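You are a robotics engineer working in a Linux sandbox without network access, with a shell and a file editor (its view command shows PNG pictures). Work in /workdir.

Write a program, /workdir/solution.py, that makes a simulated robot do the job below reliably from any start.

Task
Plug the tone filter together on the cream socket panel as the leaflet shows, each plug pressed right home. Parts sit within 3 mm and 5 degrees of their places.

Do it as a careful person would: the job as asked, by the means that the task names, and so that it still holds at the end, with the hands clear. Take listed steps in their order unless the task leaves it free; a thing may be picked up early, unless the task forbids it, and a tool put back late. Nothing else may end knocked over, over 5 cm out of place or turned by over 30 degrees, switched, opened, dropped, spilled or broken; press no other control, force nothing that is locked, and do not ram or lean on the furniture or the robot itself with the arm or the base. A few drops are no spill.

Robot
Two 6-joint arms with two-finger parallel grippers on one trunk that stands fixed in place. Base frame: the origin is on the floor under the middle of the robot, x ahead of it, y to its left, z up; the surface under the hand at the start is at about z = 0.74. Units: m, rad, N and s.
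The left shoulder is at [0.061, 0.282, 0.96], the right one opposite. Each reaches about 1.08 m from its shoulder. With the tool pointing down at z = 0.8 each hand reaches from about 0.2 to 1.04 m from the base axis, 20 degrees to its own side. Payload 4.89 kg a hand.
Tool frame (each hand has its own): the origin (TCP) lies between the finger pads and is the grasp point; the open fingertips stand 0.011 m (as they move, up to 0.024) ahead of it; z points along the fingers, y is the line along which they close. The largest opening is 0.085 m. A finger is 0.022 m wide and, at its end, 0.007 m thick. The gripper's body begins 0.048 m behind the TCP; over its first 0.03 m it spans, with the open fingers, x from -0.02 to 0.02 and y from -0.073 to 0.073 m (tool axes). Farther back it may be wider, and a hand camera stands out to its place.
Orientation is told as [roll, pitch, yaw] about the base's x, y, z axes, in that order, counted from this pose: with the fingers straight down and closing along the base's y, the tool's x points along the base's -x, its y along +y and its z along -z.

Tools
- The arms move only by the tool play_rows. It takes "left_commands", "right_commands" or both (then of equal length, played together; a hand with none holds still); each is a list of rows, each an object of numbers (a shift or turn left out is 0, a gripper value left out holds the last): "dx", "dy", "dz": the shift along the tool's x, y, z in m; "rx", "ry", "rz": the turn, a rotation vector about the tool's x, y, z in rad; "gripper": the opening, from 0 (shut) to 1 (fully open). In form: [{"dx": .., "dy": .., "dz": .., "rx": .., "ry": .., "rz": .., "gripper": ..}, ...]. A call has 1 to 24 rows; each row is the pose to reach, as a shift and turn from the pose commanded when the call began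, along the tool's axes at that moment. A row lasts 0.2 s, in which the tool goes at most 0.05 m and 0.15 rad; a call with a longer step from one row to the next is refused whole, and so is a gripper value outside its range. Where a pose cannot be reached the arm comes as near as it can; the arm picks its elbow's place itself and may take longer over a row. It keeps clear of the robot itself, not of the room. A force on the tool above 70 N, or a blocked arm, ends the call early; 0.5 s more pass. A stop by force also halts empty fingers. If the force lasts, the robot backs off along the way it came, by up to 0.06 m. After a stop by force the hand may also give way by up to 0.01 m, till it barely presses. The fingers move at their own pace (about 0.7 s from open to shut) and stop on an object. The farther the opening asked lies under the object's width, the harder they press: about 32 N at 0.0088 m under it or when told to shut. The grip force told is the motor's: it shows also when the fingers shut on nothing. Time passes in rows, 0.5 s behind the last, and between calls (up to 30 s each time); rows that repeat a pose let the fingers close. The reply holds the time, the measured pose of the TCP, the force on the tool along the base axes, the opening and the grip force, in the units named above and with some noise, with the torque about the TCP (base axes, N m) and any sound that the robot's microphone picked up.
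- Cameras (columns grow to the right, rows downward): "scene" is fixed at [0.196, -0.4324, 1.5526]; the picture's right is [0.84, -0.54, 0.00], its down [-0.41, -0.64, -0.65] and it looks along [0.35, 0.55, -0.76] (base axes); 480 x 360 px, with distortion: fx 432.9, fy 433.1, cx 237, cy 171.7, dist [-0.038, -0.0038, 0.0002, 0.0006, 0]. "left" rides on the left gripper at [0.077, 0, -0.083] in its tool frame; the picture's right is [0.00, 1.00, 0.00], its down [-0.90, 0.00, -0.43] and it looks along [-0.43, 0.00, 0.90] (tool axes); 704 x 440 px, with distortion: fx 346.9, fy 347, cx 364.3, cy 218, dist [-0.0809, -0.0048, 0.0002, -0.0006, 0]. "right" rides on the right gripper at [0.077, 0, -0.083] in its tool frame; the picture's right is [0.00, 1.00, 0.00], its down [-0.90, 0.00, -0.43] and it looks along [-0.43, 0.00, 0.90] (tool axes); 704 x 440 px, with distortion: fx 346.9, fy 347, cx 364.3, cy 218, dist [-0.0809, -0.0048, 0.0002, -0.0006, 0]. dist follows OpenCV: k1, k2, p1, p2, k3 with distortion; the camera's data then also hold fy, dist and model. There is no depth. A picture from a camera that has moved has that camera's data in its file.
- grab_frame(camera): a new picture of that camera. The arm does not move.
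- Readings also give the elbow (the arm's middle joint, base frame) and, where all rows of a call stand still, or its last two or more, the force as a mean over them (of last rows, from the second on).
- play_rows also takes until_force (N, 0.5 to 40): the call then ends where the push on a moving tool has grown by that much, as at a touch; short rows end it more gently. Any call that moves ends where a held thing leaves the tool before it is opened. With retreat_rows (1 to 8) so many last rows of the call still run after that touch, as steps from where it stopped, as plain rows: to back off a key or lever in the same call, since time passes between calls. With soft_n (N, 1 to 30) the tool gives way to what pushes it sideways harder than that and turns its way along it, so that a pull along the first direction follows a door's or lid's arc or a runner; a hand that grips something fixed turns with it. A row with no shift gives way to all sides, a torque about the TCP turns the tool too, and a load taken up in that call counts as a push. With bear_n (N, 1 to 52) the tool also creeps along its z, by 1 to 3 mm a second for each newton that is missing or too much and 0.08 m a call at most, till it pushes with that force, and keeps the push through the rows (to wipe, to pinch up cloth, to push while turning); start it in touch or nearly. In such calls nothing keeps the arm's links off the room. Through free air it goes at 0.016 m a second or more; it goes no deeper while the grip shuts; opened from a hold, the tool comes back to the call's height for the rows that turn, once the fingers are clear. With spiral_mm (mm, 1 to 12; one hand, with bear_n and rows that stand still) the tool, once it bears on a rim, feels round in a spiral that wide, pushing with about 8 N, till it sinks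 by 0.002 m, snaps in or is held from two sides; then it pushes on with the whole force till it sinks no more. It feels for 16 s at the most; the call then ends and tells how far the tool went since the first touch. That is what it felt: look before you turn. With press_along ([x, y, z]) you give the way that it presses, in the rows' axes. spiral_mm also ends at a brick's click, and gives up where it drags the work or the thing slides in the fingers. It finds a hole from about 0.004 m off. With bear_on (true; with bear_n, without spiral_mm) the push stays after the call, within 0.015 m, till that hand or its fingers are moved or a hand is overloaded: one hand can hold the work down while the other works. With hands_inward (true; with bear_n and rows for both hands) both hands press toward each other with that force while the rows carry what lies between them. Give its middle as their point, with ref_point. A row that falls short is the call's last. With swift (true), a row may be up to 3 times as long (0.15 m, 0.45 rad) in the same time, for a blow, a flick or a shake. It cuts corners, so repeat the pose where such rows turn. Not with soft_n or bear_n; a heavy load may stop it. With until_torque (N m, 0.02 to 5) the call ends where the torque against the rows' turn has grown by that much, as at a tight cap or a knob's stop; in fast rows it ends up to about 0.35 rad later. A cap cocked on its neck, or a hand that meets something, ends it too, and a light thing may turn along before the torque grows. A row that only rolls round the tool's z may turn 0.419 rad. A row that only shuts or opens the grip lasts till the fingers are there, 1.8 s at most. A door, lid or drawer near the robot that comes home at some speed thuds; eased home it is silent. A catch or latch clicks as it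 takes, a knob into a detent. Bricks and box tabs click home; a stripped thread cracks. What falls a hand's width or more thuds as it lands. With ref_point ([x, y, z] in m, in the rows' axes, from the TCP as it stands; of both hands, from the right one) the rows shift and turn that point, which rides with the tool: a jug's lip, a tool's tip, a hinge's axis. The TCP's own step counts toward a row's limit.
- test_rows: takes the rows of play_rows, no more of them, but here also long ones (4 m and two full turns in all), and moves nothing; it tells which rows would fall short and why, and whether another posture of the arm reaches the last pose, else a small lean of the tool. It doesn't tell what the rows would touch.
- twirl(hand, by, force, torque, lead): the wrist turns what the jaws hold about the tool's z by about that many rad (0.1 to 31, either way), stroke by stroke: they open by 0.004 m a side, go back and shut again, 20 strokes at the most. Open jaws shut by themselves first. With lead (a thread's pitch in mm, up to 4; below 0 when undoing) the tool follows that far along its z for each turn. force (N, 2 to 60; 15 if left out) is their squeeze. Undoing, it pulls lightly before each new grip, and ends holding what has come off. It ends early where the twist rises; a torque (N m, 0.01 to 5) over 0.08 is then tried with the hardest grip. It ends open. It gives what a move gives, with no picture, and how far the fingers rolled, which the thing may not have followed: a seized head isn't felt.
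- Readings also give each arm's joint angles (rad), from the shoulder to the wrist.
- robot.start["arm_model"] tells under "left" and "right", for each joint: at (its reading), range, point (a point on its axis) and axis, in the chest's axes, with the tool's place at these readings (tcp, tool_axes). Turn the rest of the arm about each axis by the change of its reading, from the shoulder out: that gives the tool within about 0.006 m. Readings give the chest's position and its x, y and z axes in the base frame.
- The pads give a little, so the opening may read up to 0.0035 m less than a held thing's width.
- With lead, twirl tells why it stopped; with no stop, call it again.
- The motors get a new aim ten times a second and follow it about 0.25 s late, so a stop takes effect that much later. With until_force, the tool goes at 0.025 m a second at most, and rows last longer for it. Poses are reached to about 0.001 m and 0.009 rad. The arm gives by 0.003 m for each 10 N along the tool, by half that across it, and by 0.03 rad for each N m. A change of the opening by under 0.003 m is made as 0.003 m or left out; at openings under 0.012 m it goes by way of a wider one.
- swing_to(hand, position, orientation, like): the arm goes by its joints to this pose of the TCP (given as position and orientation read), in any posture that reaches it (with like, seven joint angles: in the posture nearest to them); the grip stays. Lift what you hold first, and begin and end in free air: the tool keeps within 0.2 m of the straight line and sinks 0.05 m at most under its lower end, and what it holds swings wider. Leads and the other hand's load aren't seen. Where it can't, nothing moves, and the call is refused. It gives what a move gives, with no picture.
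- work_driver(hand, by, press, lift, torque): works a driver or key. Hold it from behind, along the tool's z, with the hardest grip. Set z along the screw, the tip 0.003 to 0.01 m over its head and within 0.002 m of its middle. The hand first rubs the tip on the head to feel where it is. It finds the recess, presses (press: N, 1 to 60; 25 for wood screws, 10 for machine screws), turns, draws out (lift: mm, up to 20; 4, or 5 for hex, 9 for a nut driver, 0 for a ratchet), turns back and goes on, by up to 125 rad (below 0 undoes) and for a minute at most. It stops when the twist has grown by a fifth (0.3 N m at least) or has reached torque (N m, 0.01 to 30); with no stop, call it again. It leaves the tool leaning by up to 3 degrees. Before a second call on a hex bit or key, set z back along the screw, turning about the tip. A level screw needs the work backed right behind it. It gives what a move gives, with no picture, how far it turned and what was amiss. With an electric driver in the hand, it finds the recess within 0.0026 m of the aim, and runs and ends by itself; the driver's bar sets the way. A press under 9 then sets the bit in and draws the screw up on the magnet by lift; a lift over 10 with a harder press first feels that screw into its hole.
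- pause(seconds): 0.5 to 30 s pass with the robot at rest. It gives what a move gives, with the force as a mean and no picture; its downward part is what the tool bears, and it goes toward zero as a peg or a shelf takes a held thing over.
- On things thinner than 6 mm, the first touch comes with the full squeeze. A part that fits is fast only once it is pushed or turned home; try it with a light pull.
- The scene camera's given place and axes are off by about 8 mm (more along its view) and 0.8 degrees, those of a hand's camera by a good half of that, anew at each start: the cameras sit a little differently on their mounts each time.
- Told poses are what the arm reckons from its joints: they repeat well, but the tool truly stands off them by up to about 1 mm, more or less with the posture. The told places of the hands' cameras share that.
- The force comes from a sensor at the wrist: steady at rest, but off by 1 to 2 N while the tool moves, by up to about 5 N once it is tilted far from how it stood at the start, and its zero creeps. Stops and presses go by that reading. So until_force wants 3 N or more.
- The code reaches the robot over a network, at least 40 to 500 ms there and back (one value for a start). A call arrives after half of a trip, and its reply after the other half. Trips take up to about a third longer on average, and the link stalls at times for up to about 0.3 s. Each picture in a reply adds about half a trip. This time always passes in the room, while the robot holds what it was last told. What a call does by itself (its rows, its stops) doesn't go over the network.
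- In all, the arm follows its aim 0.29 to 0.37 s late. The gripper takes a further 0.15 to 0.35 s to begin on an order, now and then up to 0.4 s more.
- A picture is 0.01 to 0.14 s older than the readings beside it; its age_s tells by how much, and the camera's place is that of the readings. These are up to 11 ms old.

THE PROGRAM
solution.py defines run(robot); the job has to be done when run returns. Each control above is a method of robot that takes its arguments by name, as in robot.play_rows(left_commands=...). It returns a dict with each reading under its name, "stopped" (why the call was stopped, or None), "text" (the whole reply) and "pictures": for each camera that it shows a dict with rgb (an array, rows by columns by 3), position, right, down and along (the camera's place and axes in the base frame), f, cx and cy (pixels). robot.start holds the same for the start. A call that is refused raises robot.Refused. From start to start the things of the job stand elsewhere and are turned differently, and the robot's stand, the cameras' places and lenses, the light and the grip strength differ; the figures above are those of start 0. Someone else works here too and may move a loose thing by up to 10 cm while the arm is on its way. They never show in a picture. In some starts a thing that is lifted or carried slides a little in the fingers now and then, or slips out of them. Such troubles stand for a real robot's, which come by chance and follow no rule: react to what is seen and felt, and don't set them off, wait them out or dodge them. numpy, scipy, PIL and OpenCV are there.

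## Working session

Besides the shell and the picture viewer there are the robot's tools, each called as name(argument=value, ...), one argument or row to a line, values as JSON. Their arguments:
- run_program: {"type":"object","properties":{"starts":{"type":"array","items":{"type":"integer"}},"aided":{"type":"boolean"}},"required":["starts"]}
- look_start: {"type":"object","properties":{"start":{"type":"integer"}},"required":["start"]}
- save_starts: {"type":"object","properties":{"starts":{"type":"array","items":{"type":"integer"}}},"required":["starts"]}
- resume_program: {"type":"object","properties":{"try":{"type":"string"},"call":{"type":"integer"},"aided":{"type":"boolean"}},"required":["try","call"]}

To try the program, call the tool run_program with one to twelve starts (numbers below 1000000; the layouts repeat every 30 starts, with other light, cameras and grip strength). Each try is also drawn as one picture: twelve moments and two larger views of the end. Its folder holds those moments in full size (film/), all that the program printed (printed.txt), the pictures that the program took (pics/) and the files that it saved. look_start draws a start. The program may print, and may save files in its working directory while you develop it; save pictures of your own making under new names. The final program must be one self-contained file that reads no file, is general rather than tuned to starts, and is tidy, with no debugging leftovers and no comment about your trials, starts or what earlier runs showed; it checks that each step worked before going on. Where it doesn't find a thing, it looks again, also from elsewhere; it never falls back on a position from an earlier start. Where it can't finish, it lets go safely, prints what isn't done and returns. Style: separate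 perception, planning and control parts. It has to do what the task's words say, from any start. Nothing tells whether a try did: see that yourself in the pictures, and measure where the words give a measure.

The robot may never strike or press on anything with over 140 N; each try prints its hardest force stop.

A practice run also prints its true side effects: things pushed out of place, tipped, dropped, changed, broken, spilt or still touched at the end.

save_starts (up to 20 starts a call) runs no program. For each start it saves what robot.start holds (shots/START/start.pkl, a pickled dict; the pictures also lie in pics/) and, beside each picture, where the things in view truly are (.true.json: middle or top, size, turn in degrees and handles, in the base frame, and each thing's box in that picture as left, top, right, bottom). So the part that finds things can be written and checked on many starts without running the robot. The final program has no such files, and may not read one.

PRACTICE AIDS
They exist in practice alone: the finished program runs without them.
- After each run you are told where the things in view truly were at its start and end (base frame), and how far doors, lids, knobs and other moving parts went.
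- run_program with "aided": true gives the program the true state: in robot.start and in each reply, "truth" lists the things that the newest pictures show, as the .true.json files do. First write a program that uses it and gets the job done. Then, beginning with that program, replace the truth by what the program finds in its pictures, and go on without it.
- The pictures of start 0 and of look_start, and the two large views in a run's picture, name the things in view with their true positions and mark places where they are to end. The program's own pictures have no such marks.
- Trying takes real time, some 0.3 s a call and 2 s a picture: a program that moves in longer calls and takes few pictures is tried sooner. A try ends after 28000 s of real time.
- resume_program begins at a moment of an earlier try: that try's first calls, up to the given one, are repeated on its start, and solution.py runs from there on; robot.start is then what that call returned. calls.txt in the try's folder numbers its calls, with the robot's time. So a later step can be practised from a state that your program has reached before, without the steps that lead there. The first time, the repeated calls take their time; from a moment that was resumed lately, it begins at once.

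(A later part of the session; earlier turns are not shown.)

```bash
            try:
                self.free_hands()
                self.find_panel_again(self.arms["left"])
                for side in SIDES:
                    self.survey(side)
                return
            except Setback as setback:
                print(f"While recovering: {setback}.")
        raise GiveUp("the hands cannot be freed")

    def fill(self, seat):
        colour = self.plan[seat]
        for _ in range(TRIES_PER_SEAT):
            open_seats = [other for other in range(len(SEATS)) if self.plan[other] == colour and other not in self.scene.seated]
            try:
                plug = choose_plug(self.reaches, seat, open_seats, colour, self.scene)
                if plug is None:
                    raise Setback(f"no {colour} plug is in sight")
                arm = self.fetch(plug, seat)
                if arm:
                    self.insert(arm, colour, seat)
                    return
            except Setback as setback:
                print(f"{seat_name(seat)}: {setback}; looking again.")
                self.recover()
        raise GiveUp(f"the {colour} plug could not be put in")

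    def check_seated(self):
        """Look over the panel and forget the plugs that are not seen in their seats."""
        scene = self.scene
        arm = next((arm for arm in self.arms.values() if arm.side not in self.parked), self.arms["right"])
        unseen = set(scene.seated)
        for y in (0.0, 0.07, -0.07):
            for view in self.look_from(arm, [aimed_at(apply(scene.panel, [0.01, y, 0.0]), 0.22, 0.0, (0.0, 0.1))]):
                unseen -= {seat for seat in unseen if still_there(view, scene.seated[seat], scene.obstacles(without=scene.seated[seat]))}
            if not unseen:
                return
        for seat in unseen:
            print(f"{seat_name(seat)}: the plug is not seen in its seat.")
            del scene.seated[seat]
        self.recover()

    def build(self):
        for row in range(len(ROW_NAMES)):
            for _ in range(3):
                missing = [seat for seat in range((row + 1) * ROW_LENGTH) if seat not in self.scene.seated]
                if not missing:
                    break
                for seat in missing:
                    self.fill(seat)
                self.check_seated()
            if len(self.scene.seated) < (row + 1) * ROW_LENGTH:
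                raise GiveUp(f"the {ROW_NAMES[row]} row does not stay complete")

    def finish(self):
        try:
            if any(arm.grasp for arm in self.arms.values()):
                self.free_hands()
            for arm in self.arms.values():
                self.park(arm)
        except Setback as setback:
            print(f"While clearing the hands: {setback}.")
        missing = [seat_name(seat) for seat in range(len(SEATS)) if seat not in self.scene.seated]
        print(f"Not done: {'; '.join(missing)}." if missing else "All plugs are pressed home.")


def seat_name(seat):
    return f"{ROW_NAMES[seat // ROW_LENGTH]} row, place {seat % ROW_LENGTH + 1}"


def run(robot):
    job = Job(robot)
    try:
        job.set_up()
        job.build()
    except (GiveUp, Setback) as reason:
        print(f"Stopping: {reason}.")
    job.finish()
E
python3 - <<'E'
s=open('/workdir/src/d_plugs.py').read()
s=s.replace("    fit: float = 1.0\n","    fit: float = 1.0\n    doubted: bool = False\n")
open('/workdir/src/d_plugs.py','w').write(s)
E
cat > src/dev_log.py <<'E'


# ---- dev logger
import pickle as _pk, time as _tm, traceback as _tb
_F={}
def _note(*a):
    _pk.dump(('note',a,None),_F['f']); _F['f'].flush()
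def _say(*a):
    print(*a,file=_F['t']); _F['t'].flush()
class _Logged:
    def __init__(s,robot):
        s._r=robot; s.start=robot.start; s.Refused=robot.Refused; _F['f']=open('calls.pkl','wb'); _F['t']=open('trace.txt','w'); _pk.dump(('start',{},robot.start),_F['f']); _F['n']=0; _F['p']=0
    def __getattr__(s,name):
        def call(**kw):
            try: r=getattr(s._r,name)(**kw)
            except s._r.Refused as e:
                _say('REFUSED',e); raise
            _F['n']+=1
            _pk.dump((name,kw,r),_F['f']); _F['f'].flush()
            if name=='play_rows':
                side='left' if 'left_commands' in kw else 'right'
                extra=[l for l in r['text'].split('\n') if not l.startswith(('time','left_','right_','chest','left joints','right joints'))]
                opt={k:v for k,v in kw.items() if 'commands' not in k}
                if opt or extra: _say('   #%d t%.0f'%(_F['n'],r['time']),side,opt,'F',r[side+'_ft_force'],'w',r[side+'_gripper_width'],' | '.join(extra).replace('the force on the tool changed by as much as was asked; the commanded pose now lies on the row\'s line, as far along as the tool got','touch')[:300])
            return r
        return call
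def _mm(v): return (np.asarray(v)*1000).round(1).tolist()
def _pl(p): return '%s %s z%s f%.2f'%(p.colour,_mm(p.place),p.frame[:3,2].round(2).tolist(),p.fit)
def _wrap(cls,name,before=None,after=None):
    f=getattr(cls,name)
    def g(self,*a,**k):
        if before: before(self,*a,**k)
        try: r=f(self,*a,**k)
        except (Setback,GiveUp) as e:
            if not hasattr(e,'said'): e.said=1; _say('  !! #%d %s: %s'%(_F['n'],name,e))
            raise
        if after: after(self,r,*a,**k)
        return r
    setattr(cls,name,g)
_wrap(Job,'calibrate_arm',after=lambda s,r,arm,l:(_say('cal',arm.side,len(r),_mm(arm.calibration.world[:3,3]),_mm(arm.calibration.offset[:3,3])),_note('cal',arm.side,arm.calibration.world,arm.calibration.offset,arm.calibration.balance)))
_wrap(Job,'read_leaflet',after=lambda s,r:(_say('plan',s.plan,_mm(s.scene.leaflet.corners()[[0,2]])),_note('leaflet',s.scene.leaflet.frame,s.scene.leaflet.half)))
_wrap(Job,'note_plugs',after=lambda s,r,*a:_say('  #%d found'%_F['n'],'; '.join(map(_pl,r))))
_wrap(Job,'fill',before=lambda s,seat:_say('== seat',seat,s.plan[seat],'#%d'%_F['n']))
_wrap(Job,'pick',before=lambda s,arm,plug,frame,g:_say('  #%d pick'%_F['n'],arm.side,_pl(plug),'hold',_mm(g.hold[:3,3]),'pins',g.hold[:3,2].round(2).tolist(),'w',_mm([g.width,g.opening]),'m%.2f'%g.merit,'sl',np.hstack(spin_and_lean(g.tool(frame)[:3,:3])).round(2).tolist()))
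_wrap(Job,'measure_hold',after=lambda s,r,arm,v,c:_say('  #%d hold'%_F['n'],arm.side,_mm(arm.grasp.hold[:3,3]),arm.grasp.hold[:3,2].round(2).tolist()))
def _sighted(s,r,arm,c,seat): _F['home']=r; _F['tool']=arm.grasp.tool(r); _say('  seat off',_mm(r[:3,3]-s.scene.seat(seat)[:3,3]))
_wrap(Job,'sight_seat',after=_sighted)
def _felt(s,r,*a):
    if s.grasp and s.grasp.width<0.02 and 'tool' in _F: _say('     at',_mm(apply(inverse(_F['tool']),s.pose[:3,3])))
_wrap(Arm,'feel',after=_felt); _wrap(Arm,'wiggle_in',after=_felt)
_wrap(Job,'press_home',after=lambda s,r,*a:_say('  PRESS_HOME',r))
for _n in ('hand_over','insert','fetch','put_down','recover','check_seated'): _wrap(Job,_n)
_wrap(Job,'move_panel',before=lambda s,p:_say('  MOVE_PANEL',_mm(p[:3,3])))
_run=run
def run(robot):
    t=_tm.process_time()
    try: _run(_Logged(robot))
    except Exception: _say(_tb.format_exc()); raise
    finally: _say('calls',_F['n'],'cpu',round(_tm.process_time()-t))
E
cat > dev/build.sh <<'E'
#!/bin/bash
cd /workdir; cat src/[a-z]_*.py > solution.py
[ "$1" = final ] || cat src/dev_log.py >> solution.py
python3 -m py_compile solution.py && wc -l solution.py
E
chmod +x dev/build.sh; dev/build.sh; python3 -m pyflakes solution.py 2>/dev/null | head
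cat > tmp/t12.py <<'E'
exec(open('dev/lib.py').read())
st=pickle.load(open('shots/0/start.pkl','rb'))
for k in RUNS:
    V,cal=cached(k); sc=Scene(); R={s:Reach(s,st,cal[s]) for s in SIDES}
    sc.leaflet=find_leaflet([v for tag,s,v,r in V if tag in('cal','foot')],sc)
    for s in SIDES: sc.loose+=find_plugs([v for tag,sd,v,r in V if tag=='survey' and sd==s],sc,(-0.25,min(0,0.45*OUTWARD[s])),(0.25,max(0,0.45*OUTWARD[s])))
    print(k,'seats',[''.join(s[0] for s in SIDES if from_above(R[s],f,0.07) is not None) for f in SEATS])
    for tg in sorted({tag for tag,*_ in V if tag.startswith('close')}):
        vs=[v for tag,sd,v,r in V if tag==tg]; s=[sd for tag,sd,v,r in V if tag==tg][0]
        c=apply(inverse(cal[s].world),[float(x) for x in tg.split()[2:]]+[0.75])
        p=find_plugs(vs,sc,c[:2]-0.025,c[:2]+0.025)[0]; sc.loose=[q for q in sc.loose if np.linalg.norm(q.place-p.place)>0.015]+[p]
        sc.clutter=find_clutter(vs,sc,p.place); t=time.time(); out='NONE'
        for g in side_grasps(R[s],p,sc,[WIDTH],(0,15,-15,30,-30)) if abs(p.frame[2,1])>0.6 else []:
            if plan_meeting(R[s],R[OTHER[s]],g,sc,p) is not None: out='pass'; break
        else:
            for g in side_grasps(R[s],p,sc,[WIDTH,LENGTH],(0,22,-22,45,-45)):
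                if plan_laying(R[s],g,sc,p) is not None: out='lay'; break
        print('  ',tg,len(sc.clutter),out,*([(g.hold[:3,3]*1000).round(1),g.hold[:3,2].round(2),g.width,round(g.opening,3),round(g.merit,2),np.hstack(spin_and_lean(g.tool(p.frame)[:3,:3])).round(2)] if out!='NONE' else []),round(time.time()-t,1))
E
python3 tmp/t12.py
```

```text
1611 solution.py
2 seats ['lr', 'lr', 'lr', 'lr', 'lr', 'lr', 'lr', 'lr', 'lr', 'lr', 'lr', 'lr']
   close blue 0.642 0.281 0 lay [-2.   8.  13.6] [-0. -1. -0.] 0.042 0.048 0.64 [-1.52 -0.    0.  ] 8.2
   close green 0.483 -0.249 0 pass [ 2.  0. 19.] [-1.    0.   -0.03] 0.034 0.05 1.14 [-0.44 -0.    0.  ] 1.3
   close green 0.761 0.213 0 pass [ 2.  0. 25.] [ 1.   -0.   -0.05] 0.034 0.05 0.66 [1.49 0.02 0.26] 3.8
   close red 0.520 0.298 111 pass [ 2.  0. 19.] [ 1.   -0.    0.04] 0.034 0.05 1.08 [1.24 0.01 0.04] 2.9
   close yellow 0.659 -0.306 0 pass [ 4.   0.  20.5] [-0.99  0.   -0.13] 0.034 0.05 0.87 [-0.81  0.06 -0.07] 2.2
   close yellow 0.700 0.281 0 pass [ 2. -0. 19.] [ 1.    0.   -0.03] 0.034 0.04 0.91 [ 1.34 -0.01 -0.05] 4.6
12 seats ['lr', 'lr', 'lr', 'lr', 'lr', 'lr', 'lr', 'lr', 'lr', 'lr', 'lr', 'lr']
   close blue 0.579 -0.342 9 NONE 7.9
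   close green 0.424 -0.284 0 pass [ 2. -0. 19.] [ 1.   -0.    0.02] 0.034 0.05 1.13 [-0.07  0.04 -0.  ] 1.3
   close red 0.425 -0.185 0 pass [ 2.   0.  20.5] [-1.    0.    0.03] 0.034 0.05 1.09 [0.21 0.1  0.02] 1.5
   close red 0.462 0.187 0 lay [-2.  -8.  15.1] [0. 1. 0.] 0.042 0.058 0.98 [-0.    0.11 -0.  ] 9.2
   close yellow 0.620 -0.340 0 lay [ 6. -0. 22.] [0.87 0.   0.49] 0.034 0.04 0.46 [-0.6   0.36  0.21] 6.1
   close yellow 0.638 0.229 0 pass [ 2.  0. 19.] [-0.99  0.   -0.13] 0.034 0.05 1.1 [-1.47  0.01 -0.08] 4.9
14 seats ['lr', 'lr', 'lr', 'lr', 'lr', 'lr', 'lr', 'lr', 'lr', 'lr', 'lr', 'lr']
   close blue 0.600 -0.434 2085 NONE 5.8
   close blue 0.611 0.239 0 pass [ 8.   0.  20.5] [ 1.   -0.   -0.08] 0.034 0.05 0.8 [ 0.75  0.16 -0.21] 2.1
   close green 0.492 -0.335 0 pass [-2.  0. 19.] [-1.    0.    0.04] 0.034 0.05 1.12 [-1.11  0.03 -0.05] 1.4
   close red 0.485 0.176 0 pass [-2.  0. 19.] [ 0.99 -0.   -0.15] 0.034 0.05 1.08 [ 0.8  -0.05 -0.05] 1.6
   close red 0.491 -0.166 0 pass [-2. -0. 19.] [-1.    0.   -0.09] 0.034 0.05 1.12 [0.93 0.01 0.01] 1.2
15 seats ['lr', 'lr', 'lr', 'lr', 'lr', 'lr', 'lr', 'lr', 'lr', 'lr', 'lr', 'lr']
   close blue 0.562 -0.256 27 pass [ 2.  0. 19.] [-1.    0.   -0.01] 0.034 0.05 0.93 [-0.88  0.06 -0.07] 2.6
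   close blue 0.573 0.344 0 pass [ 4.   0.  17.5] [1. 0. 0.] 0.034 0.04 0.83 [ 0.09 -0.02 -0.  ] 2.2
   close green 0.490 -0.253 60 lay [-4.   0.  17.5] [ 0.69 -0.   -0.73] 0.034 0.05 0.87 [-1.4   0.78  0.1 ] 2.8
   close green 0.736 0.217 0 pass [ 2.  0. 19.] [-1.    0.   -0.06] 0.034 0.05 1.12 [0.29 0.07 0.02] 1.5
   close red 0.451 -0.086 0 pass [-2.  0. 19.] [-0.99  0.   -0.1 ] 0.034 0.05 1.04 [ 0.76 -0.04 -0.04] 1.5
22 seats ['lr', 'lr', 'lr', 'r', 'lr', 'lr', 'lr', 'lr', 'lr', 'lr', 'lr', 'lr']
   close blue 0.659 0.196 0 pass [ 0.  -0.  17.5] [ 1.   -0.   -0.09] 0.034 0.04 0.96 [-1.57 -0.    0.  ] 3.7
   close green 0.588 -0.392 3 pass [-4.  -0.  17.5] [-1. -0.  0.] 0.034 0.05 0.96 [-0.03  0.24 -0.01] 1.9
   close green 0.808 0.101 0 lay [ 2.   8.  13.6] [-0. -1. -0.] 0.042 0.058 0.98 [-0.01  0.02 -0.  ] 10.5
   close red 0.550 -0.246 0 pass [-2.   0.  20.5] [ 1.   -0.    0.01] 0.034 0.05 1.05 [0.19 0.12 0.02] 2.2
   close red 0.593 0.183 0 pass [ 8.  -0.  23.5] [ 1.    0.   -0.08] 0.034 0.04 0.46 [ 0.58 -0.03 -0.02] 2.3
   close yellow 0.725 -0.393 0 lay [-6.  -8.  16.6] [ 0.  1. -0.] 0.042 0.058 0.82 [ 1.19 -0.01 -0.01] 7.8
24 seats ['lr', 'lr', 'lr', 'lr', 'lr', 'lr', 'lr', 'lr', 'lr', 'lr', 'lr', 'lr']
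   close blue 0.649 -0.310 90 pass [ 2.  0. 19.] [-1.   -0.    0.05] 0.034 0.05 1.12 [1.36 0.01 0.03] 2.9
   close blue 0.652 0.293 0 pass [ 2.  0. 25.] [-0.85  0.   -0.53] 0.034 0.05 0.48 [ 0.79 -0.32  0.42] 2.3
   close green 0.487 -0.291 0 pass [ 2.  0. 19.] [ 1. -0. -0.] 0.034 0.05 1.13 [0.38 0.03 0.01] 1.3
   close green 0.764 0.104 0 pass [ 6.  -0.  23.5] [ 1.   -0.   -0.02] 0.034 0.05 0.57 [1.29 0.01 0.04] 5.1
   close red 0.512 -0.157 0 pass [ 0.   0.  23.5] [-0.99 -0.   -0.16] 0.034 0.05 0.67 [ 1.5  -0.02 -0.28] 3.7
   close red 0.582 0.292 0 lay [-2.   8.  18.1] [-0. -1. -0.] 0.042 0.052 0.72 [1.57 0.   0.02] 7.5
```

```bash
cd /workdir; ls; wc -l src/*.py; cat dev/build.sh; cat src/a_geometry.py src/b_shapes.py
```

```text
__pycache__
dev
pics
runs
shots
solution.py
src
start0
tmp
tools_montage.py
  130 src/a_geometry.py
   65 src/b_shapes.py
  194 src/c_panel.py
  199 src/d_plugs.py
   59 src/dev_log.py
   63 src/e_held.py
   80 src/f_leaflet.py
   33 src/g_scene.py
  278 src/h_plan.py
  120 src/i_control.py
  390 src/j_job.py
 1611 total
#!/bin/bash
cd /workdir; cat src/[a-z]_*.py > solution.py
[ "$1" = final ] || cat src/dev_log.py >> solution.py
python3 -m py_compile solution.py && wc -l solution.py
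"""Plug the tone filter together on the socket panel, as its leaflet shows.

The program finds the panel, calibrates both hand cameras on its sockets, reads the plan off the leaflet and
fills the rows in the leaflet's order. A standing plug is carried straight to its sockets; a lying one is
turned pins down by passing it from one hand to the other.

Poses are 4 x 4 matrices, lengths are in metres.
"""
import itertools
from dataclasses import dataclass, field
from functools import cached_property, lru_cache

import cv2
import numpy as np
from scipy import ndimage
from scipy.optimize import least_squares, linear_sum_assignment
from scipy.spatial.transform import Rotation

# ======================================================================================================
# Geometry
# ======================================================================================================

X, Y, Z = np.eye(3)
SIDES = ("left", "right")
OTHER = {"left": "right", "right": "left"}
OUTWARD = {"left": 1.0, "right": -1.0}
TOOL_DOWN = np.diag([-1.0, 1.0, -1.0])


def pose(axes=None, place=None):
    result = np.eye(4)
    if axes is not None:
        result[:3, :3] = axes
    if place is not None:
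        result[:3, 3] = place
    return result


def inverse(frame):
    return pose(frame[:3, :3].T, -frame[:3, :3].T @ frame[:3, 3])


def apply(frame, points):
    return np.asarray(points) @ frame[:3, :3].T + frame[:3, 3]


def shifted(frame, offset):
    return pose(frame[:3, :3], frame[:3, 3] + offset)


def turn(vector):
    return Rotation.from_rotvec(vector).as_matrix()


def turn_vector(axes):
    return Rotation.from_matrix(axes).as_rotvec()


def nudge(values):
    """The pose of three shifts followed by a rotation vector."""
    return pose(turn(values[3:6]), values[:3])


def unit(vector):
    return np.asarray(vector, float) / np.linalg.norm(vector)


def axes_from(x, z):
    z = unit(z)
    x = unit(x - np.dot(x, z) * z)
    return np.column_stack([x, np.cross(z, x), z])


def tool_axes(spin=0.0, lean=(0.0, 0.0)):
    """A tool that points down, is spun about the vertical and then leant about the base's x and y."""
    return turn([lean[0], lean[1], 0.0]) @ turn(spin * Z) @ TOOL_DOWN


def spin_and_lean(axes):
    normal = np.cross(-Z, axes[:, 2])
    size = np.linalg.norm(normal)
    lean = normal * np.arctan2(size, -axes[2, 2]) / max(size, 1e-9)
    flat = turn(-lean) @ axes @ TOOL_DOWN
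    return np.arctan2(flat[1, 0], flat[0, 0]), lean[:2]


def wrap(angle):
    return (angle + np.pi) % (2 * np.pi) - np.pi


def lattice(*axes):
    return np.stack(np.meshgrid(*axes, indexing="ij"), -1).reshape(-1, len(axes))


@dataclass
class Box:
    frame: np.ndarray
    half: np.ndarray

    @staticmethod
    def spanning(low, high, frame=None):
        low, high = np.array(low, float), np.array(high, float)
        middle = pose(place=(low + high) / 2)
        return Box(middle if frame is None else frame @ middle, np.abs(high - low) / 2)

    def moved(self, frame):
        return Box(frame @ self.frame, self.half)

    def corners(self):
        return apply(self.frame, lattice(*[(-1, 1)] * 3) * self.half)

    def surface(self, pitch):
        points = lattice(*[np.linspace(-h, h, max(2, int(np.ceil(2 * h / pitch)) + 1)) for h in self.half])
        return apply(self.frame, points[(np.abs(points) > self.half - 1e-9).any(1)])

    def distance(self, points):
        """How far the points lie outside the box (below zero inside)."""
        excess = np.abs((points - self.frame[:3, 3]) @ self.frame[:3, :3]) - self.half
        return np.linalg.norm(np.maximum(excess, 0), axis=-1) + np.minimum(excess.max(-1), 0)

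    def hides(self, eye, points):
        """Whether the box lies on the lines of sight from the eye to the points."""
        start = (eye - self.frame[:3, 3]) @ self.frame[:3, :3]
        way = (points - eye) @ self.frame[:3, :3]
        way = np.where(np.abs(way) < 1e-12, 1e-12, way)
        low, high = (-self.half - start) / way, (self.half - start) / way
        enter, leave = np.minimum(low, high).max(-1), np.maximum(low, high).min(-1)
        return (enter < leave) & (enter < 1) & (leave > 0)



# ======================================================================================================
# Shapes of the kit and of the hands
# ======================================================================================================

# A plug's frame: the origin is the middle of its body, x its width, y its thickness, z along its pins.
BODY = np.array([0.017, 0.008, 0.013])
EDGE_ROUNDING = 0.0015
PIN_OFFSET, PIN_RADIUS, PIN_TIP = 0.0095, 0.002, 0.029
PLUG_BOXES = [Box(pose(), BODY)] + [
    Box.spanning([x - PIN_RADIUS, -PIN_RADIUS, BODY[2]], [x + PIN_RADIUS, PIN_RADIUS, PIN_TIP])
    for x in (-PIN_OFFSET, PIN_OFFSET)]
PLUG_CORNERS = np.vstack([box.corners() for box in PLUG_BOXES])
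COLOURS = ("red", "yellow", "green", "blue", "black")

# The panel's frame: the origin is the middle of its face, x points away from the robot, y to the left.
PANEL_HALF = np.array([0.095, 0.1235])
CREAM = np.array([1.0, 0.98, 0.89])
TABLE_HEIGHT = 0.74
TABLE_TOP, BOARD_TOP, RACK_TOP = -0.043, -0.034, -0.013
KIT_BOXES = [
    Box.spanning([-1.0, -1.2, TABLE_TOP - 0.1], [1.0, 1.2, TABLE_TOP]),
    Box.spanning([-0.108, -0.27, TABLE_TOP - 0.1], [0.108, 0.27, BOARD_TOP]),
    Box.spanning([-0.093, 0.141, TABLE_TOP - 0.1], [0.093, 0.263, RACK_TOP]),
    Box.spanning([-0.093, -0.263, TABLE_TOP - 0.1], [0.093, -0.141, RACK_TOP]),
    Box.spanning([*-PANEL_HALF, TABLE_TOP - 0.1], [*PANEL_HALF, 0.0])]

# Where a plug sits once it is home, row by row in the leaflet's order, and where plugs stand in the racks.
ROW_NAMES = ("back", "middle", "front")
ROW_LENGTH = 4
SEATS = [pose(tool_axes(np.pi / 2), [0.057, 0.0855 - 0.057 * k, BODY[2]]) for k in range(ROW_LENGTH)] + [
    pose(tool_axes(), [x, 0.076 - 0.057 * k, BODY[2]]) for x in (0.0095, -0.0475) for k in range(ROW_LENGTH)]
SOCKETS = np.vstack([apply(seat, [[x, 0, BODY[2]] for x in (-PIN_OFFSET, PIN_OFFSET)]) for seat in SEATS])
SLOTS = [pose(tool_axes(np.pi / 2), [x, y, RACK_TOP + BODY[2]])
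         for x in (-0.062, 0.0, 0.062) for y in (0.234, 0.172, -0.172, -0.234)]

FULL_OPENING = 0.085
PAD_HALF_WIDTH, PAD_LENGTH = 0.011, 0.0375
CAMERA_MOUNT = pose(axes_from(Y, [-0.43, 0.0, 0.903]), [0.077, 0.0, -0.083])
HAND_BOXES = [
    Box.spanning([-0.02, -0.073, -0.10], [0.02, 0.073, -0.048]),
    Box.spanning([-0.056, -0.04, -0.17], [0.04, 0.04, -0.082]),
    Box.spanning([0.04, -0.018, -0.125], [0.102, 0.018, -0.083]),
    Box.spanning([-0.06, -0.06, -0.30], [0.06, 0.06, -0.17])]


def fingertip(opening):
    """How far ahead of the TCP the fingers end."""
    return -0.033 + np.sqrt(0.057 ** 2 - (opening / 2 - 0.0063) ** 2)


def finger_boxes(opening):
    tip, inner = fingertip(opening), opening / 2
    parts = ((PAD_HALF_WIDTH, 0.0075, 0.0, PAD_LENGTH), (0.0075, 0.0145, 0.006, 0.045), (0.019, 0.032, 0.041, 0.075))
    return [Box.spanning([-half, sign * inner, tip - end], [half, sign * (inner + thick), tip - begin])
            for half, thick, begin, end in parts for sign in (-1, 1)]


def moved(boxes, frame):
    return [box.moved(frame) for box in boxes]


def clearance(boxes, points):
    return np.min([box.distance(points) for box in boxes], axis=0)
```

```bash
cd /workdir; cat src/c_panel.py src/d_plugs.py
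```

```text
# ======================================================================================================
# Perception: pictures and the panel
# ======================================================================================================


def bilinear(image, pixels):
    """The image's values at the pixels (given as ..., 2)."""
    flat = np.nan_to_num(pixels, nan=-1.0).reshape(-1, 2).astype(np.float32)
    padded = np.vstack([flat, np.zeros((256 - len(flat) % 256, 2), np.float32)]).reshape(-1, 256, 2)
    values = cv2.remap(image, padded, None, cv2.INTER_LINEAR, borderMode=cv2.BORDER_REPLICATE)
    return values.reshape(-1, *image.shape[2:])[:len(flat)].reshape(pixels.shape[:-1] + image.shape[2:])


def sheet(frame, half, pitch):
    """A grid of points on the frame's x-y plane, as rows (x) by columns (y) by 3."""
    x, y = (np.arange(-round(h / pitch), round(h / pitch) + 1) * pitch for h in half)
    return apply(frame, lattice(x, y, [0.0])).reshape(len(x), len(y), 3)


def summit(scores):
    """The place of the largest score, counted from the array's middle, finer than its cells."""
    best = np.array(np.unravel_index(np.argmax(scores), scores.shape))
    place = best - (np.array(scores.shape) - 1) / 2
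    for axis, step in enumerate(np.eye(2, dtype=int)):
        if 0 < best[axis] < scores.shape[axis] - 1:
            before, peak, after = (scores[tuple(best + k * step)] for k in (-1, 0, 1))
            place[axis] += (after - before) / max(2 * (2 * peak - before - after), 1e-9)
    return place


@dataclass
class Calibration:
    """What is known of one arm: where it reckons the world to be, how its camera sits and how it tints."""
    world: np.ndarray
    offset: np.ndarray = field(default_factory=pose)
    balance: np.ndarray = field(default_factory=lambda: np.ones(3))


class View:
    """One picture of a hand camera, with all that is needed to measure in it, in the world's frame."""

    def __init__(self, picture, told_tool, opening, calibration):
        self.raw = np.asarray(picture["rgb"], np.float32)
        self.grey = self.raw.mean(2)
        self.outlines = {}
        self.told_tool = told_tool
        self.opening = opening
        self.calibration = calibration
        self.told = pose(axes_from(picture["right"], picture["along"]), picture["position"])
        self.focus = np.array([picture["f"], picture.get("fy", picture["f"])])
        self.middle = np.array([picture["cx"], picture["cy"]])
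        self.bend = np.array(picture.get("dist", np.zeros(5)), float)

    @property
    def frame(self):
        return inverse(self.calibration.world) @ self.told @ self.calibration.offset

    @property
    def tool(self):
        return inverse(self.calibration.world) @ self.told_tool

    @property
    def eye(self):
        return self.frame[:3, 3]

    @cached_property
    def rgb(self):
        return (self.raw * self.calibration.balance).astype(np.float32)

    def project(self, points, frame=None):
        """The pixels of the points; NaN for those far outside the field of view."""
        local = apply(inverse(self.frame if frame is None else frame), points)
        depth = np.where(local[..., 2] > 1e-3, local[..., 2], np.nan)
        x, y = local[..., 0] / depth, local[..., 1] / depth
        square = x * x + y * y
        square = np.where(square < 2.6, square, np.nan)
        k1, k2, p1, p2, k3 = self.bend
        radial = 1 + square * (k1 + square * (k2 + square * k3))
        bent = np.stack([x * radial + 2 * p1 * x * y + p2 * (square + 2 * x * x),
                         y * radial + 2 * p2 * x * y + p1 * (square + 2 * y * y)], -1)
        return bent * self.focus + self.middle

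    def on_level(self, pixel, height):
        """Where the pixel's line of sight meets a level plane."""
        flat = cv2.undistortPoints(((np.array(pixel, float) - self.middle) / self.focus).reshape(1, 1, 2),
                                   np.eye(3), self.bend).ravel()
        way = self.frame[:3, :3] @ [*flat, 1.0]
        return self.eye + way * (height - self.eye[2]) / min(way[2], -1e-3)

    def sample(self, image, points):
        return bilinear(image, self.project(points))

    def covers(self, points, margin=3):
        pixels = np.nan_to_num(self.project(points), nan=-1.0)
        return ((pixels > margin) & (pixels < np.array(self.grey.shape[::-1]) - 1 - margin)).all(-1)

    def sees(self, points, boxes=()):
        """Which of the points are in the picture, hidden neither by the fingers nor by the boxes."""
        seen = self.covers(points)
        eye = self.eye
        for box in [*moved(finger_boxes(self.opening) + HAND_BOXES[:1], self.tool), *boxes]:
            seen &= ~box.hides(eye, points)
        return seen


def find_panel_outline(view, filled=(), scales=(1.0,)):
    """The panel's rough pose: where a bright plate of its shape with its dark sockets fits the picture best."""
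    pitch = 0.002
    model = sheet(pose(), PANEL_HALF + 0.014, pitch)
    template = np.where((np.abs(model[..., :2]) < PANEL_HALF).all(-1), 1.0, 0.45).astype(np.float32)
    template[np.linalg.norm(model[:, :, None] - SOCKETS, axis=-1).min(-1) < 0.005] = 0.4
    for seat in filled:
        template[Box(SEATS[seat], BODY).distance(model) < 0.002] = 0.4
    centre = view.on_level(view.middle, 0.0)
    best = (-1.0, None)
    for yaw in np.radians(np.arange(-30, 30.1, 1.5)):
        frame = pose(turn(yaw * Z), centre)
        pixels = view.project(sheet(frame, (0.32, 0.38), pitch))
        flat = np.where(np.isnan(pixels[..., 0]), view.grey.mean(), bilinear(view.grey, pixels)).astype(np.float32)
        for scale in scales:
            scaled = cv2.resize(template, None, fx=scale, fy=scale)
            scores = cv2.matchTemplate(flat, scaled, cv2.TM_CCOEFF_NORMED)
            if scores.max() > best[0]:
                seen = apply(frame, [*summit(scores) * pitch, 0.0])
                best = (scores.max(), pose(frame[:3, :3], view.eye + (seen - view.eye) / scale))
    return best[1]


def find_sockets(view, panel, wanted=range(len(SOCKETS)), boxes=(), reach=0.012):
    """The pixels of those wanted sockets that show as dark rings, up to `reach` from where they are expected."""
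    pitch, radius, slack = 0.0004, 0.0072, 6
    spread = np.linalg.norm(sheet(pose(), (radius, radius), pitch), axis=-1)
    ring = np.clip((spread - 0.0050) / 0.0010 + 0.5, 0, 1).astype(np.float32)
    band = ((spread > 0.0039) & (spread < radius) | (spread < 0.0014)).astype(np.float32)
    maps = {}
    for index in wanted:
        frame = panel @ pose(place=SOCKETS[index])
        if view.sees(sheet(frame, (radius, radius), radius), boxes).all():
            patch = view.sample(view.grey, sheet(frame, [radius + reach + slack * pitch] * 2, pitch))
            scores = cv2.matchTemplate(patch, ring, cv2.TM_CCOEFF_NORMED, mask=band)
            maps[index] = np.clip(np.nan_to_num(scores), -1, 1)
    if not maps:
        return {}
    votes = sum(ndimage.maximum_filter(scores, 3) for scores in maps.values())[slack:-slack, slack:-slack]
    row, column = np.unravel_index(np.argmax(votes), votes.shape)
    common = np.array([row, column]) - (len(votes) - 1) / 2
    found = {}
    for index, scores in maps.items():
        near = scores[row:row + 2 * slack + 1, column:column + 2 * slack + 1]
        if near.max() > 0.7:
            found[index] = view.project(apply(panel, SOCKETS[index] + [*(common + summit(near)) * pitch, 0.0]))
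    return found


def socket_errors(view, frame, panel, found):
    return np.nan_to_num(view.project(apply(panel, SOCKETS[list(found)]), frame) - list(found.values()), nan=50).ravel()


def slid(panel, values):
    """The panel after a shift along its own axes and a turn about the vertical."""
    return panel @ pose(turn(values[3] * Z), values[:3])


def fit_panel(view, panel, found):
    """The panel's pose on its level that explains the sockets found in one picture."""
    def errors(values):
        trial = slid(panel, [values[0], values[1], 0.0, values[2]])
        return np.append(socket_errors(view, view.frame, trial, found), values[2] / 0.01)

    values = least_squares(errors, np.zeros(3), loss="soft_l1", x_scale=[0.001, 0.001, 0.01]).x
    return slid(panel, [values[0], values[1], 0.0, values[2]])


def calibrate(calibration, sightings):
    """Fit the calibration to (view, sockets found) pairs; the panel is the world's frame. Gives the pixel error."""
    spreads = np.array([0.01, 0.01, 0.02, 0.02, 0.02, 0.02])

    def errors(values):
        world, offset = slid(calibration.world, values[6:]), nudge(values[:6])
        return np.concatenate([socket_errors(view, view.told @ offset, world, found) for view, found in sightings]
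                              + [values[:6] / spreads, [(world[2, 3] - TABLE_HEIGHT + TABLE_TOP) / 0.005]])

    fit = least_squares(errors, np.zeros(10), loss="soft_l1", x_scale=0.01)
    calibration.world, calibration.offset = slid(calibration.world, fit.x[6:]), nudge(fit.x[:6])
    return np.median(np.abs(fit.fun))


def balance_colours(calibration, views):
    """Set the colour balance so that the panel comes out cream."""
    points = sheet(pose(), PANEL_HALF - 0.01, 0.005)
    seen = np.median(np.vstack([view.sample(view.raw, points[view.sees(points)]) for view in views]), axis=0)
    calibration.balance = CREAM * seen[0] / seen


# ======================================================================================================
# Perception: plugs
# ======================================================================================================

# Least and greatest hue in degrees, and least saturation.
TINTS = {"red": (-25, 15, 0.25), "yellow": (39.5, 64, 0.48), "green": (90, 172, 0.22), "blue": (215.5, 250, 0.25)}
MASK_SHRINKAGE = 0.7
HALF_TURN = pose(turn(np.pi * X))
RESTING = [tool_axes(), axes_from(X, Y), axes_from(Z, X)]  # standing, lying flat, lying on a narrow side
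EDGE_AXES = np.repeat(np.arange(3), 20)
EDGE_POINTS = np.vstack([np.roll(lattice(np.linspace(-0.75, 0.75, 5), (-1, 1), (-1, 1)), axis, 1) for axis in range(3)])


@dataclass(eq=False)
class Plug:
    colour: str
    frame: np.ndarray
    fit: float = 1.0
    doubted: bool = False

    @property
    def place(self):
        return self.frame[:3, 3]

    @property
    def boxes(self):
        return moved(PLUG_BOXES, self.frame)


def hue_saturation_value(rgb):
    hsv = cv2.cvtColor(rgb.reshape(1, -1, 3).astype(np.float32), cv2.COLOR_RGB2HSV).reshape(rgb.shape)
    return (hsv[..., 0] + 60) % 360 - 60, hsv[..., 1], hsv[..., 2]


def tinted(rgb, colour, typical_value):
    """Which of the values have a plug's colour."""
    hue, saturation, value = hue_saturation_value(rgb)
    if colour == "black":
        return value < np.where(saturation < 0.24, 0.64, 0.34) * typical_value
    low, high, least = TINTS[colour]
    return (hue > low) & (hue < high) & (saturation > least) & (value > 0.15 * typical_value)


def outline_distance(view, colour):
    """For each pixel, how many pixels it lies outside the nearest patch of that colour (below zero inside)."""
    if colour not in view.outlines:
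        smooth = cv2.GaussianBlur(view.rgb, (0, 0), 0.8)
        value = np.clip(smooth.max(2), 0, 255).astype(np.uint8)
        mask = tinted(smooth, colour, np.maximum(cv2.medianBlur(value, 101), 0.8 * np.median(value))).astype(np.uint8)
        mask = cv2.morphologyEx(mask, cv2.MORPH_OPEN, np.ones((3, 3)))
        mask = cv2.morphologyEx(mask, cv2.MORPH_CLOSE, cv2.getStructuringElement(cv2.MORPH_ELLIPSE, (7, 7)))
        holes, count = ndimage.label(1 - mask)
        mask[(np.bincount(holes.ravel(), minlength=count + 1) < 500)[holes]] = 1
        outside, inside = (cv2.distanceTransform(part, cv2.DIST_L2, 5) for part in (1 - mask, mask))
        distance = np.where(mask, 0.5 - inside, np.minimum(outside, 99) - 0.5)
        view.outlines[colour] = cv2.GaussianBlur(distance, (0, 0), 0.8) - MASK_SHRINKAGE
    return view.outlines[colour]


def silhouette(frame, eye):
    """Points on those edges of a plug's body that form its outline as seen from the eye."""
    facing = EDGE_POINTS * apply(inverse(frame), eye) > BODY
    facing[np.arange(len(facing)), EDGE_AXES] = False
    return apply(frame, EDGE_POINTS[facing.sum(1) == 1] * BODY)


def seen_outline(view, frame, boxes):
    points = silhouette(frame, view.eye)
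    return points[view.sees(points + 0.003 * unit(view.eye - frame[:3, 3]), boxes)]


def fit_body(views, colour, frame, boxes, turning=True):
    """Move a plug's body from the given pose till its outline follows the colour patches in all views."""
    probes = np.vstack([np.zeros(3), np.eye(3) * 0.0004])
    damping = np.diag([1e5] * 3 + [30.0 if turning else 1e9] * 3)
    for tolerance in (6, 4, 3, 2, 1.5, 1.2):
        marks = [apply(inverse(frame), seen_outline(view, frame, boxes)) for view in views]
        for _ in range(3):
            normal, pull = damping.copy(), np.zeros(6)
            for view, local in zip(views, marks):
                points = apply(frame, local)
                values = view.sample(outline_distance(view, colour), points[:, None] + probes)
                slope = (values[:, 1:] - values[:, :1]) / 0.0004
                rows = np.hstack([slope, np.cross(points - frame[:3, 3], slope)])
                weights = 1 / (1 + (values[:, 0] / tolerance) ** 2) ** 2
                normal += rows.T @ (rows * weights[:, None])
                pull -= rows.T @ (weights * values[:, 0])
            step = np.linalg.solve(normal, pull)
            frame = pose(turn(step[3:]) @ frame[:3, :3], frame[:3, 3] + step[:3])
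    return frame


def outline_fit(views, colour, frame, boxes):
    """How well, from 0 to 1, the outline of a body at this pose follows the colour patches."""
    outlines = [(view, seen_outline(view, frame, boxes)) for view in views]
    gaps = np.concatenate([view.sample(outline_distance(view, colour), points) for view, points in outlines])
    return np.sum(1 / (1 + (gaps / 1.5) ** 2)) / max(len(gaps), 25)


def still_there(view, plug, boxes):
    """Whether the picture agrees with the plug being where it is believed to be."""
    gaps = view.sample(outline_distance(view, plug.colour), seen_outline(view, plug.frame, boxes))
    return len(gaps) >= 8 and np.mean(gaps < 0.002 * view.focus[0] / np.linalg.norm(plug.place - view.eye)) > 0.7


def pin_evidence(views, frame, boxes):
    """How plainly two thin rods show where the pins of a plug at this pose would be."""
    offsets = np.arange(-11, 12) * 0.0005
    contrasts = [[], []]
    for view, (which, x) in itertools.product(views, enumerate((-PIN_OFFSET, PIN_OFFSET))):
        spine = apply(frame, [[x, 0, z] for z in np.arange(0.016, 0.0275, 0.0015)])
        across = unit(np.cross(frame[:3, 2], view.eye - spine[0]))
        spine = spine[view.sees(spine, [*boxes, Box(frame, BODY + 0.001)])]
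        if len(spine) >= 3:
            strip = np.median(view.sample(view.rgb, spine[:, None] + offsets[:, None] * across), axis=0)
            ridge = np.minimum(np.linalg.norm(strip[6:-6] - strip[:-12], axis=1),
                               np.linalg.norm(strip[6:-6] - strip[12:], axis=1))
            contrasts[which].append(ridge.max() / np.linalg.norm(np.median(strip, axis=0) + 20))
    return np.sqrt(np.prod([np.mean(values) if values else 0.1 for values in contrasts]))


def standing_in(frame, holders):
    """The index of the slot or seat in which a plug at this pose stands, if any."""
    for index, holder in enumerate(holders):
        local = inverse(holder) @ frame
        if np.hypot(*local[:2, 3]) < 0.006 and -0.02 < local[2, 3] < 0.006 and min(abs(local[0, 0]), abs(local[2, 2])) > 0.94:
            return index
    return None


def doubt(views, frame, scene):
    """How unlikely this pose is for a loose plug: it should rest on something, rather flat, and show its pins."""
    gap = clearance(scene.kit, Box(frame, BODY).surface(0.004)).min()
    tips = apply(frame, [[x, 0, PIN_TIP - 0.002] for x in (-PIN_OFFSET, PIN_OFFSET)])
    buried = -clearance(scene.kit, tips).min()
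    return (20 * max(0.0, abs(gap) - 0.0015) + 50 * max(0.0, buried - 0.002) + 0.4 * (1 - np.abs(frame[2, :3]).max())
            + 0.3 * np.exp(-pin_evidence(views, frame, scene.fixed) / 0.25))


def ground_height(boxes, points):
    """The height of the kit or the table under the points."""
    tops = [np.where(box.distance(points * [1, 1, 0] + (TABLE_TOP - 0.05) * Z) < 0, box.corners()[:, 2].max(), TABLE_TOP)
            for box in boxes]
    return np.max(tops, axis=0)


def colour_peaks(views, scene, low, high):
    """Places within a level rectangle where all views that see them agree on a plug's colour."""
    pitch = 0.005
    points = sheet(pose(place=[*np.add(low, high) / 2, 0.0]), np.subtract(high, low) / 2 + 0.03, pitch)
    points[..., 2] = ground_height(scene.kit, points) + 0.011
    within = ((points[..., :2] >= low) & (points[..., :2] <= high)).all(-1)
    seen = np.array([view.sees(points, scene.fixed) for view in views])
    pixels = [view.project(points) for view in views]
    for colour in COLOURS:
        inside = np.array([bilinear(outline_distance(view, colour), where) < 0 for view, where in zip(views, pixels)])
        votes = (seen & inside).sum(0) / np.maximum(seen.sum(0), 1.5)
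        votes = ndimage.gaussian_filter(votes, 1.5) - ndimage.gaussian_filter(votes, 5)
        peaks = np.argwhere((votes == ndimage.maximum_filter(votes, 5)) & (votes > 0.3) & within)
        for peak in sorted(map(tuple, peaks), key=lambda peak: -votes[peak])[:10]:
            yield colour, points[peak]


def fit_plug(views, colour, place, scene, others):
    """The plug of this colour that best explains the patches near a place."""
    boxes = scene.fixed + [Box(other.frame, BODY) for other in others if np.linalg.norm(other.place - place) < 0.1]
    views = [view for view in views if view.sees(place[None], scene.fixed)[0]]
    views = sorted(views, key=lambda view: np.linalg.norm(view.eye - place))[:4]
    options = []
    for holder in SLOTS + SEATS:
        start = scene.panel @ holder
        if np.linalg.norm(start[:3, 3] - place) < 0.018:
            frame = fit_body(views, colour, start, boxes, turning=False)
            if standing_in(frame, [start]) is not None:
                options.append(Plug(colour, frame, outline_fit(views, colour, frame, boxes) + 0.1))
    for axes in RESTING:
        middle = place + (np.abs(axes[2]) @ BODY - 0.011) * Z
        starts = [pose(turn(yaw * Z) @ axes, middle) for yaw in np.radians(np.arange(0, 180, 15))]
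        starts.sort(key=lambda start: sum(
            np.abs(view.sample(outline_distance(view, colour), silhouette(start, view.eye))).mean() for view in views))
        for start in starts[:3:2]:
            frame = fit_body(views, colour, start, boxes)
            fit = outline_fit(views, colour, frame, boxes)
            options += [Plug(colour, way, fit - doubt(views, way, scene)) for way in (frame, frame @ HALF_TURN)]
    return max(options, key=lambda plug: plug.fit)


def find_plugs(views, scene, low, high, known=()):
    """All plugs within a level rectangle, apart from the known ones."""
    found = []
    for colour, place in colour_peaks(views, scene, low, high):
        others = [*known, *found]
        if all(plug.colour != colour or Box(plug.frame, BODY).distance(place) > 0.006 for plug in others):
            plug = fit_plug(views, colour, place, scene, others)
            if plug.fit > 0.45 and all(np.linalg.norm(plug.place - other.place) > 0.012 for other in others):
                found.append(plug)
    return found
```

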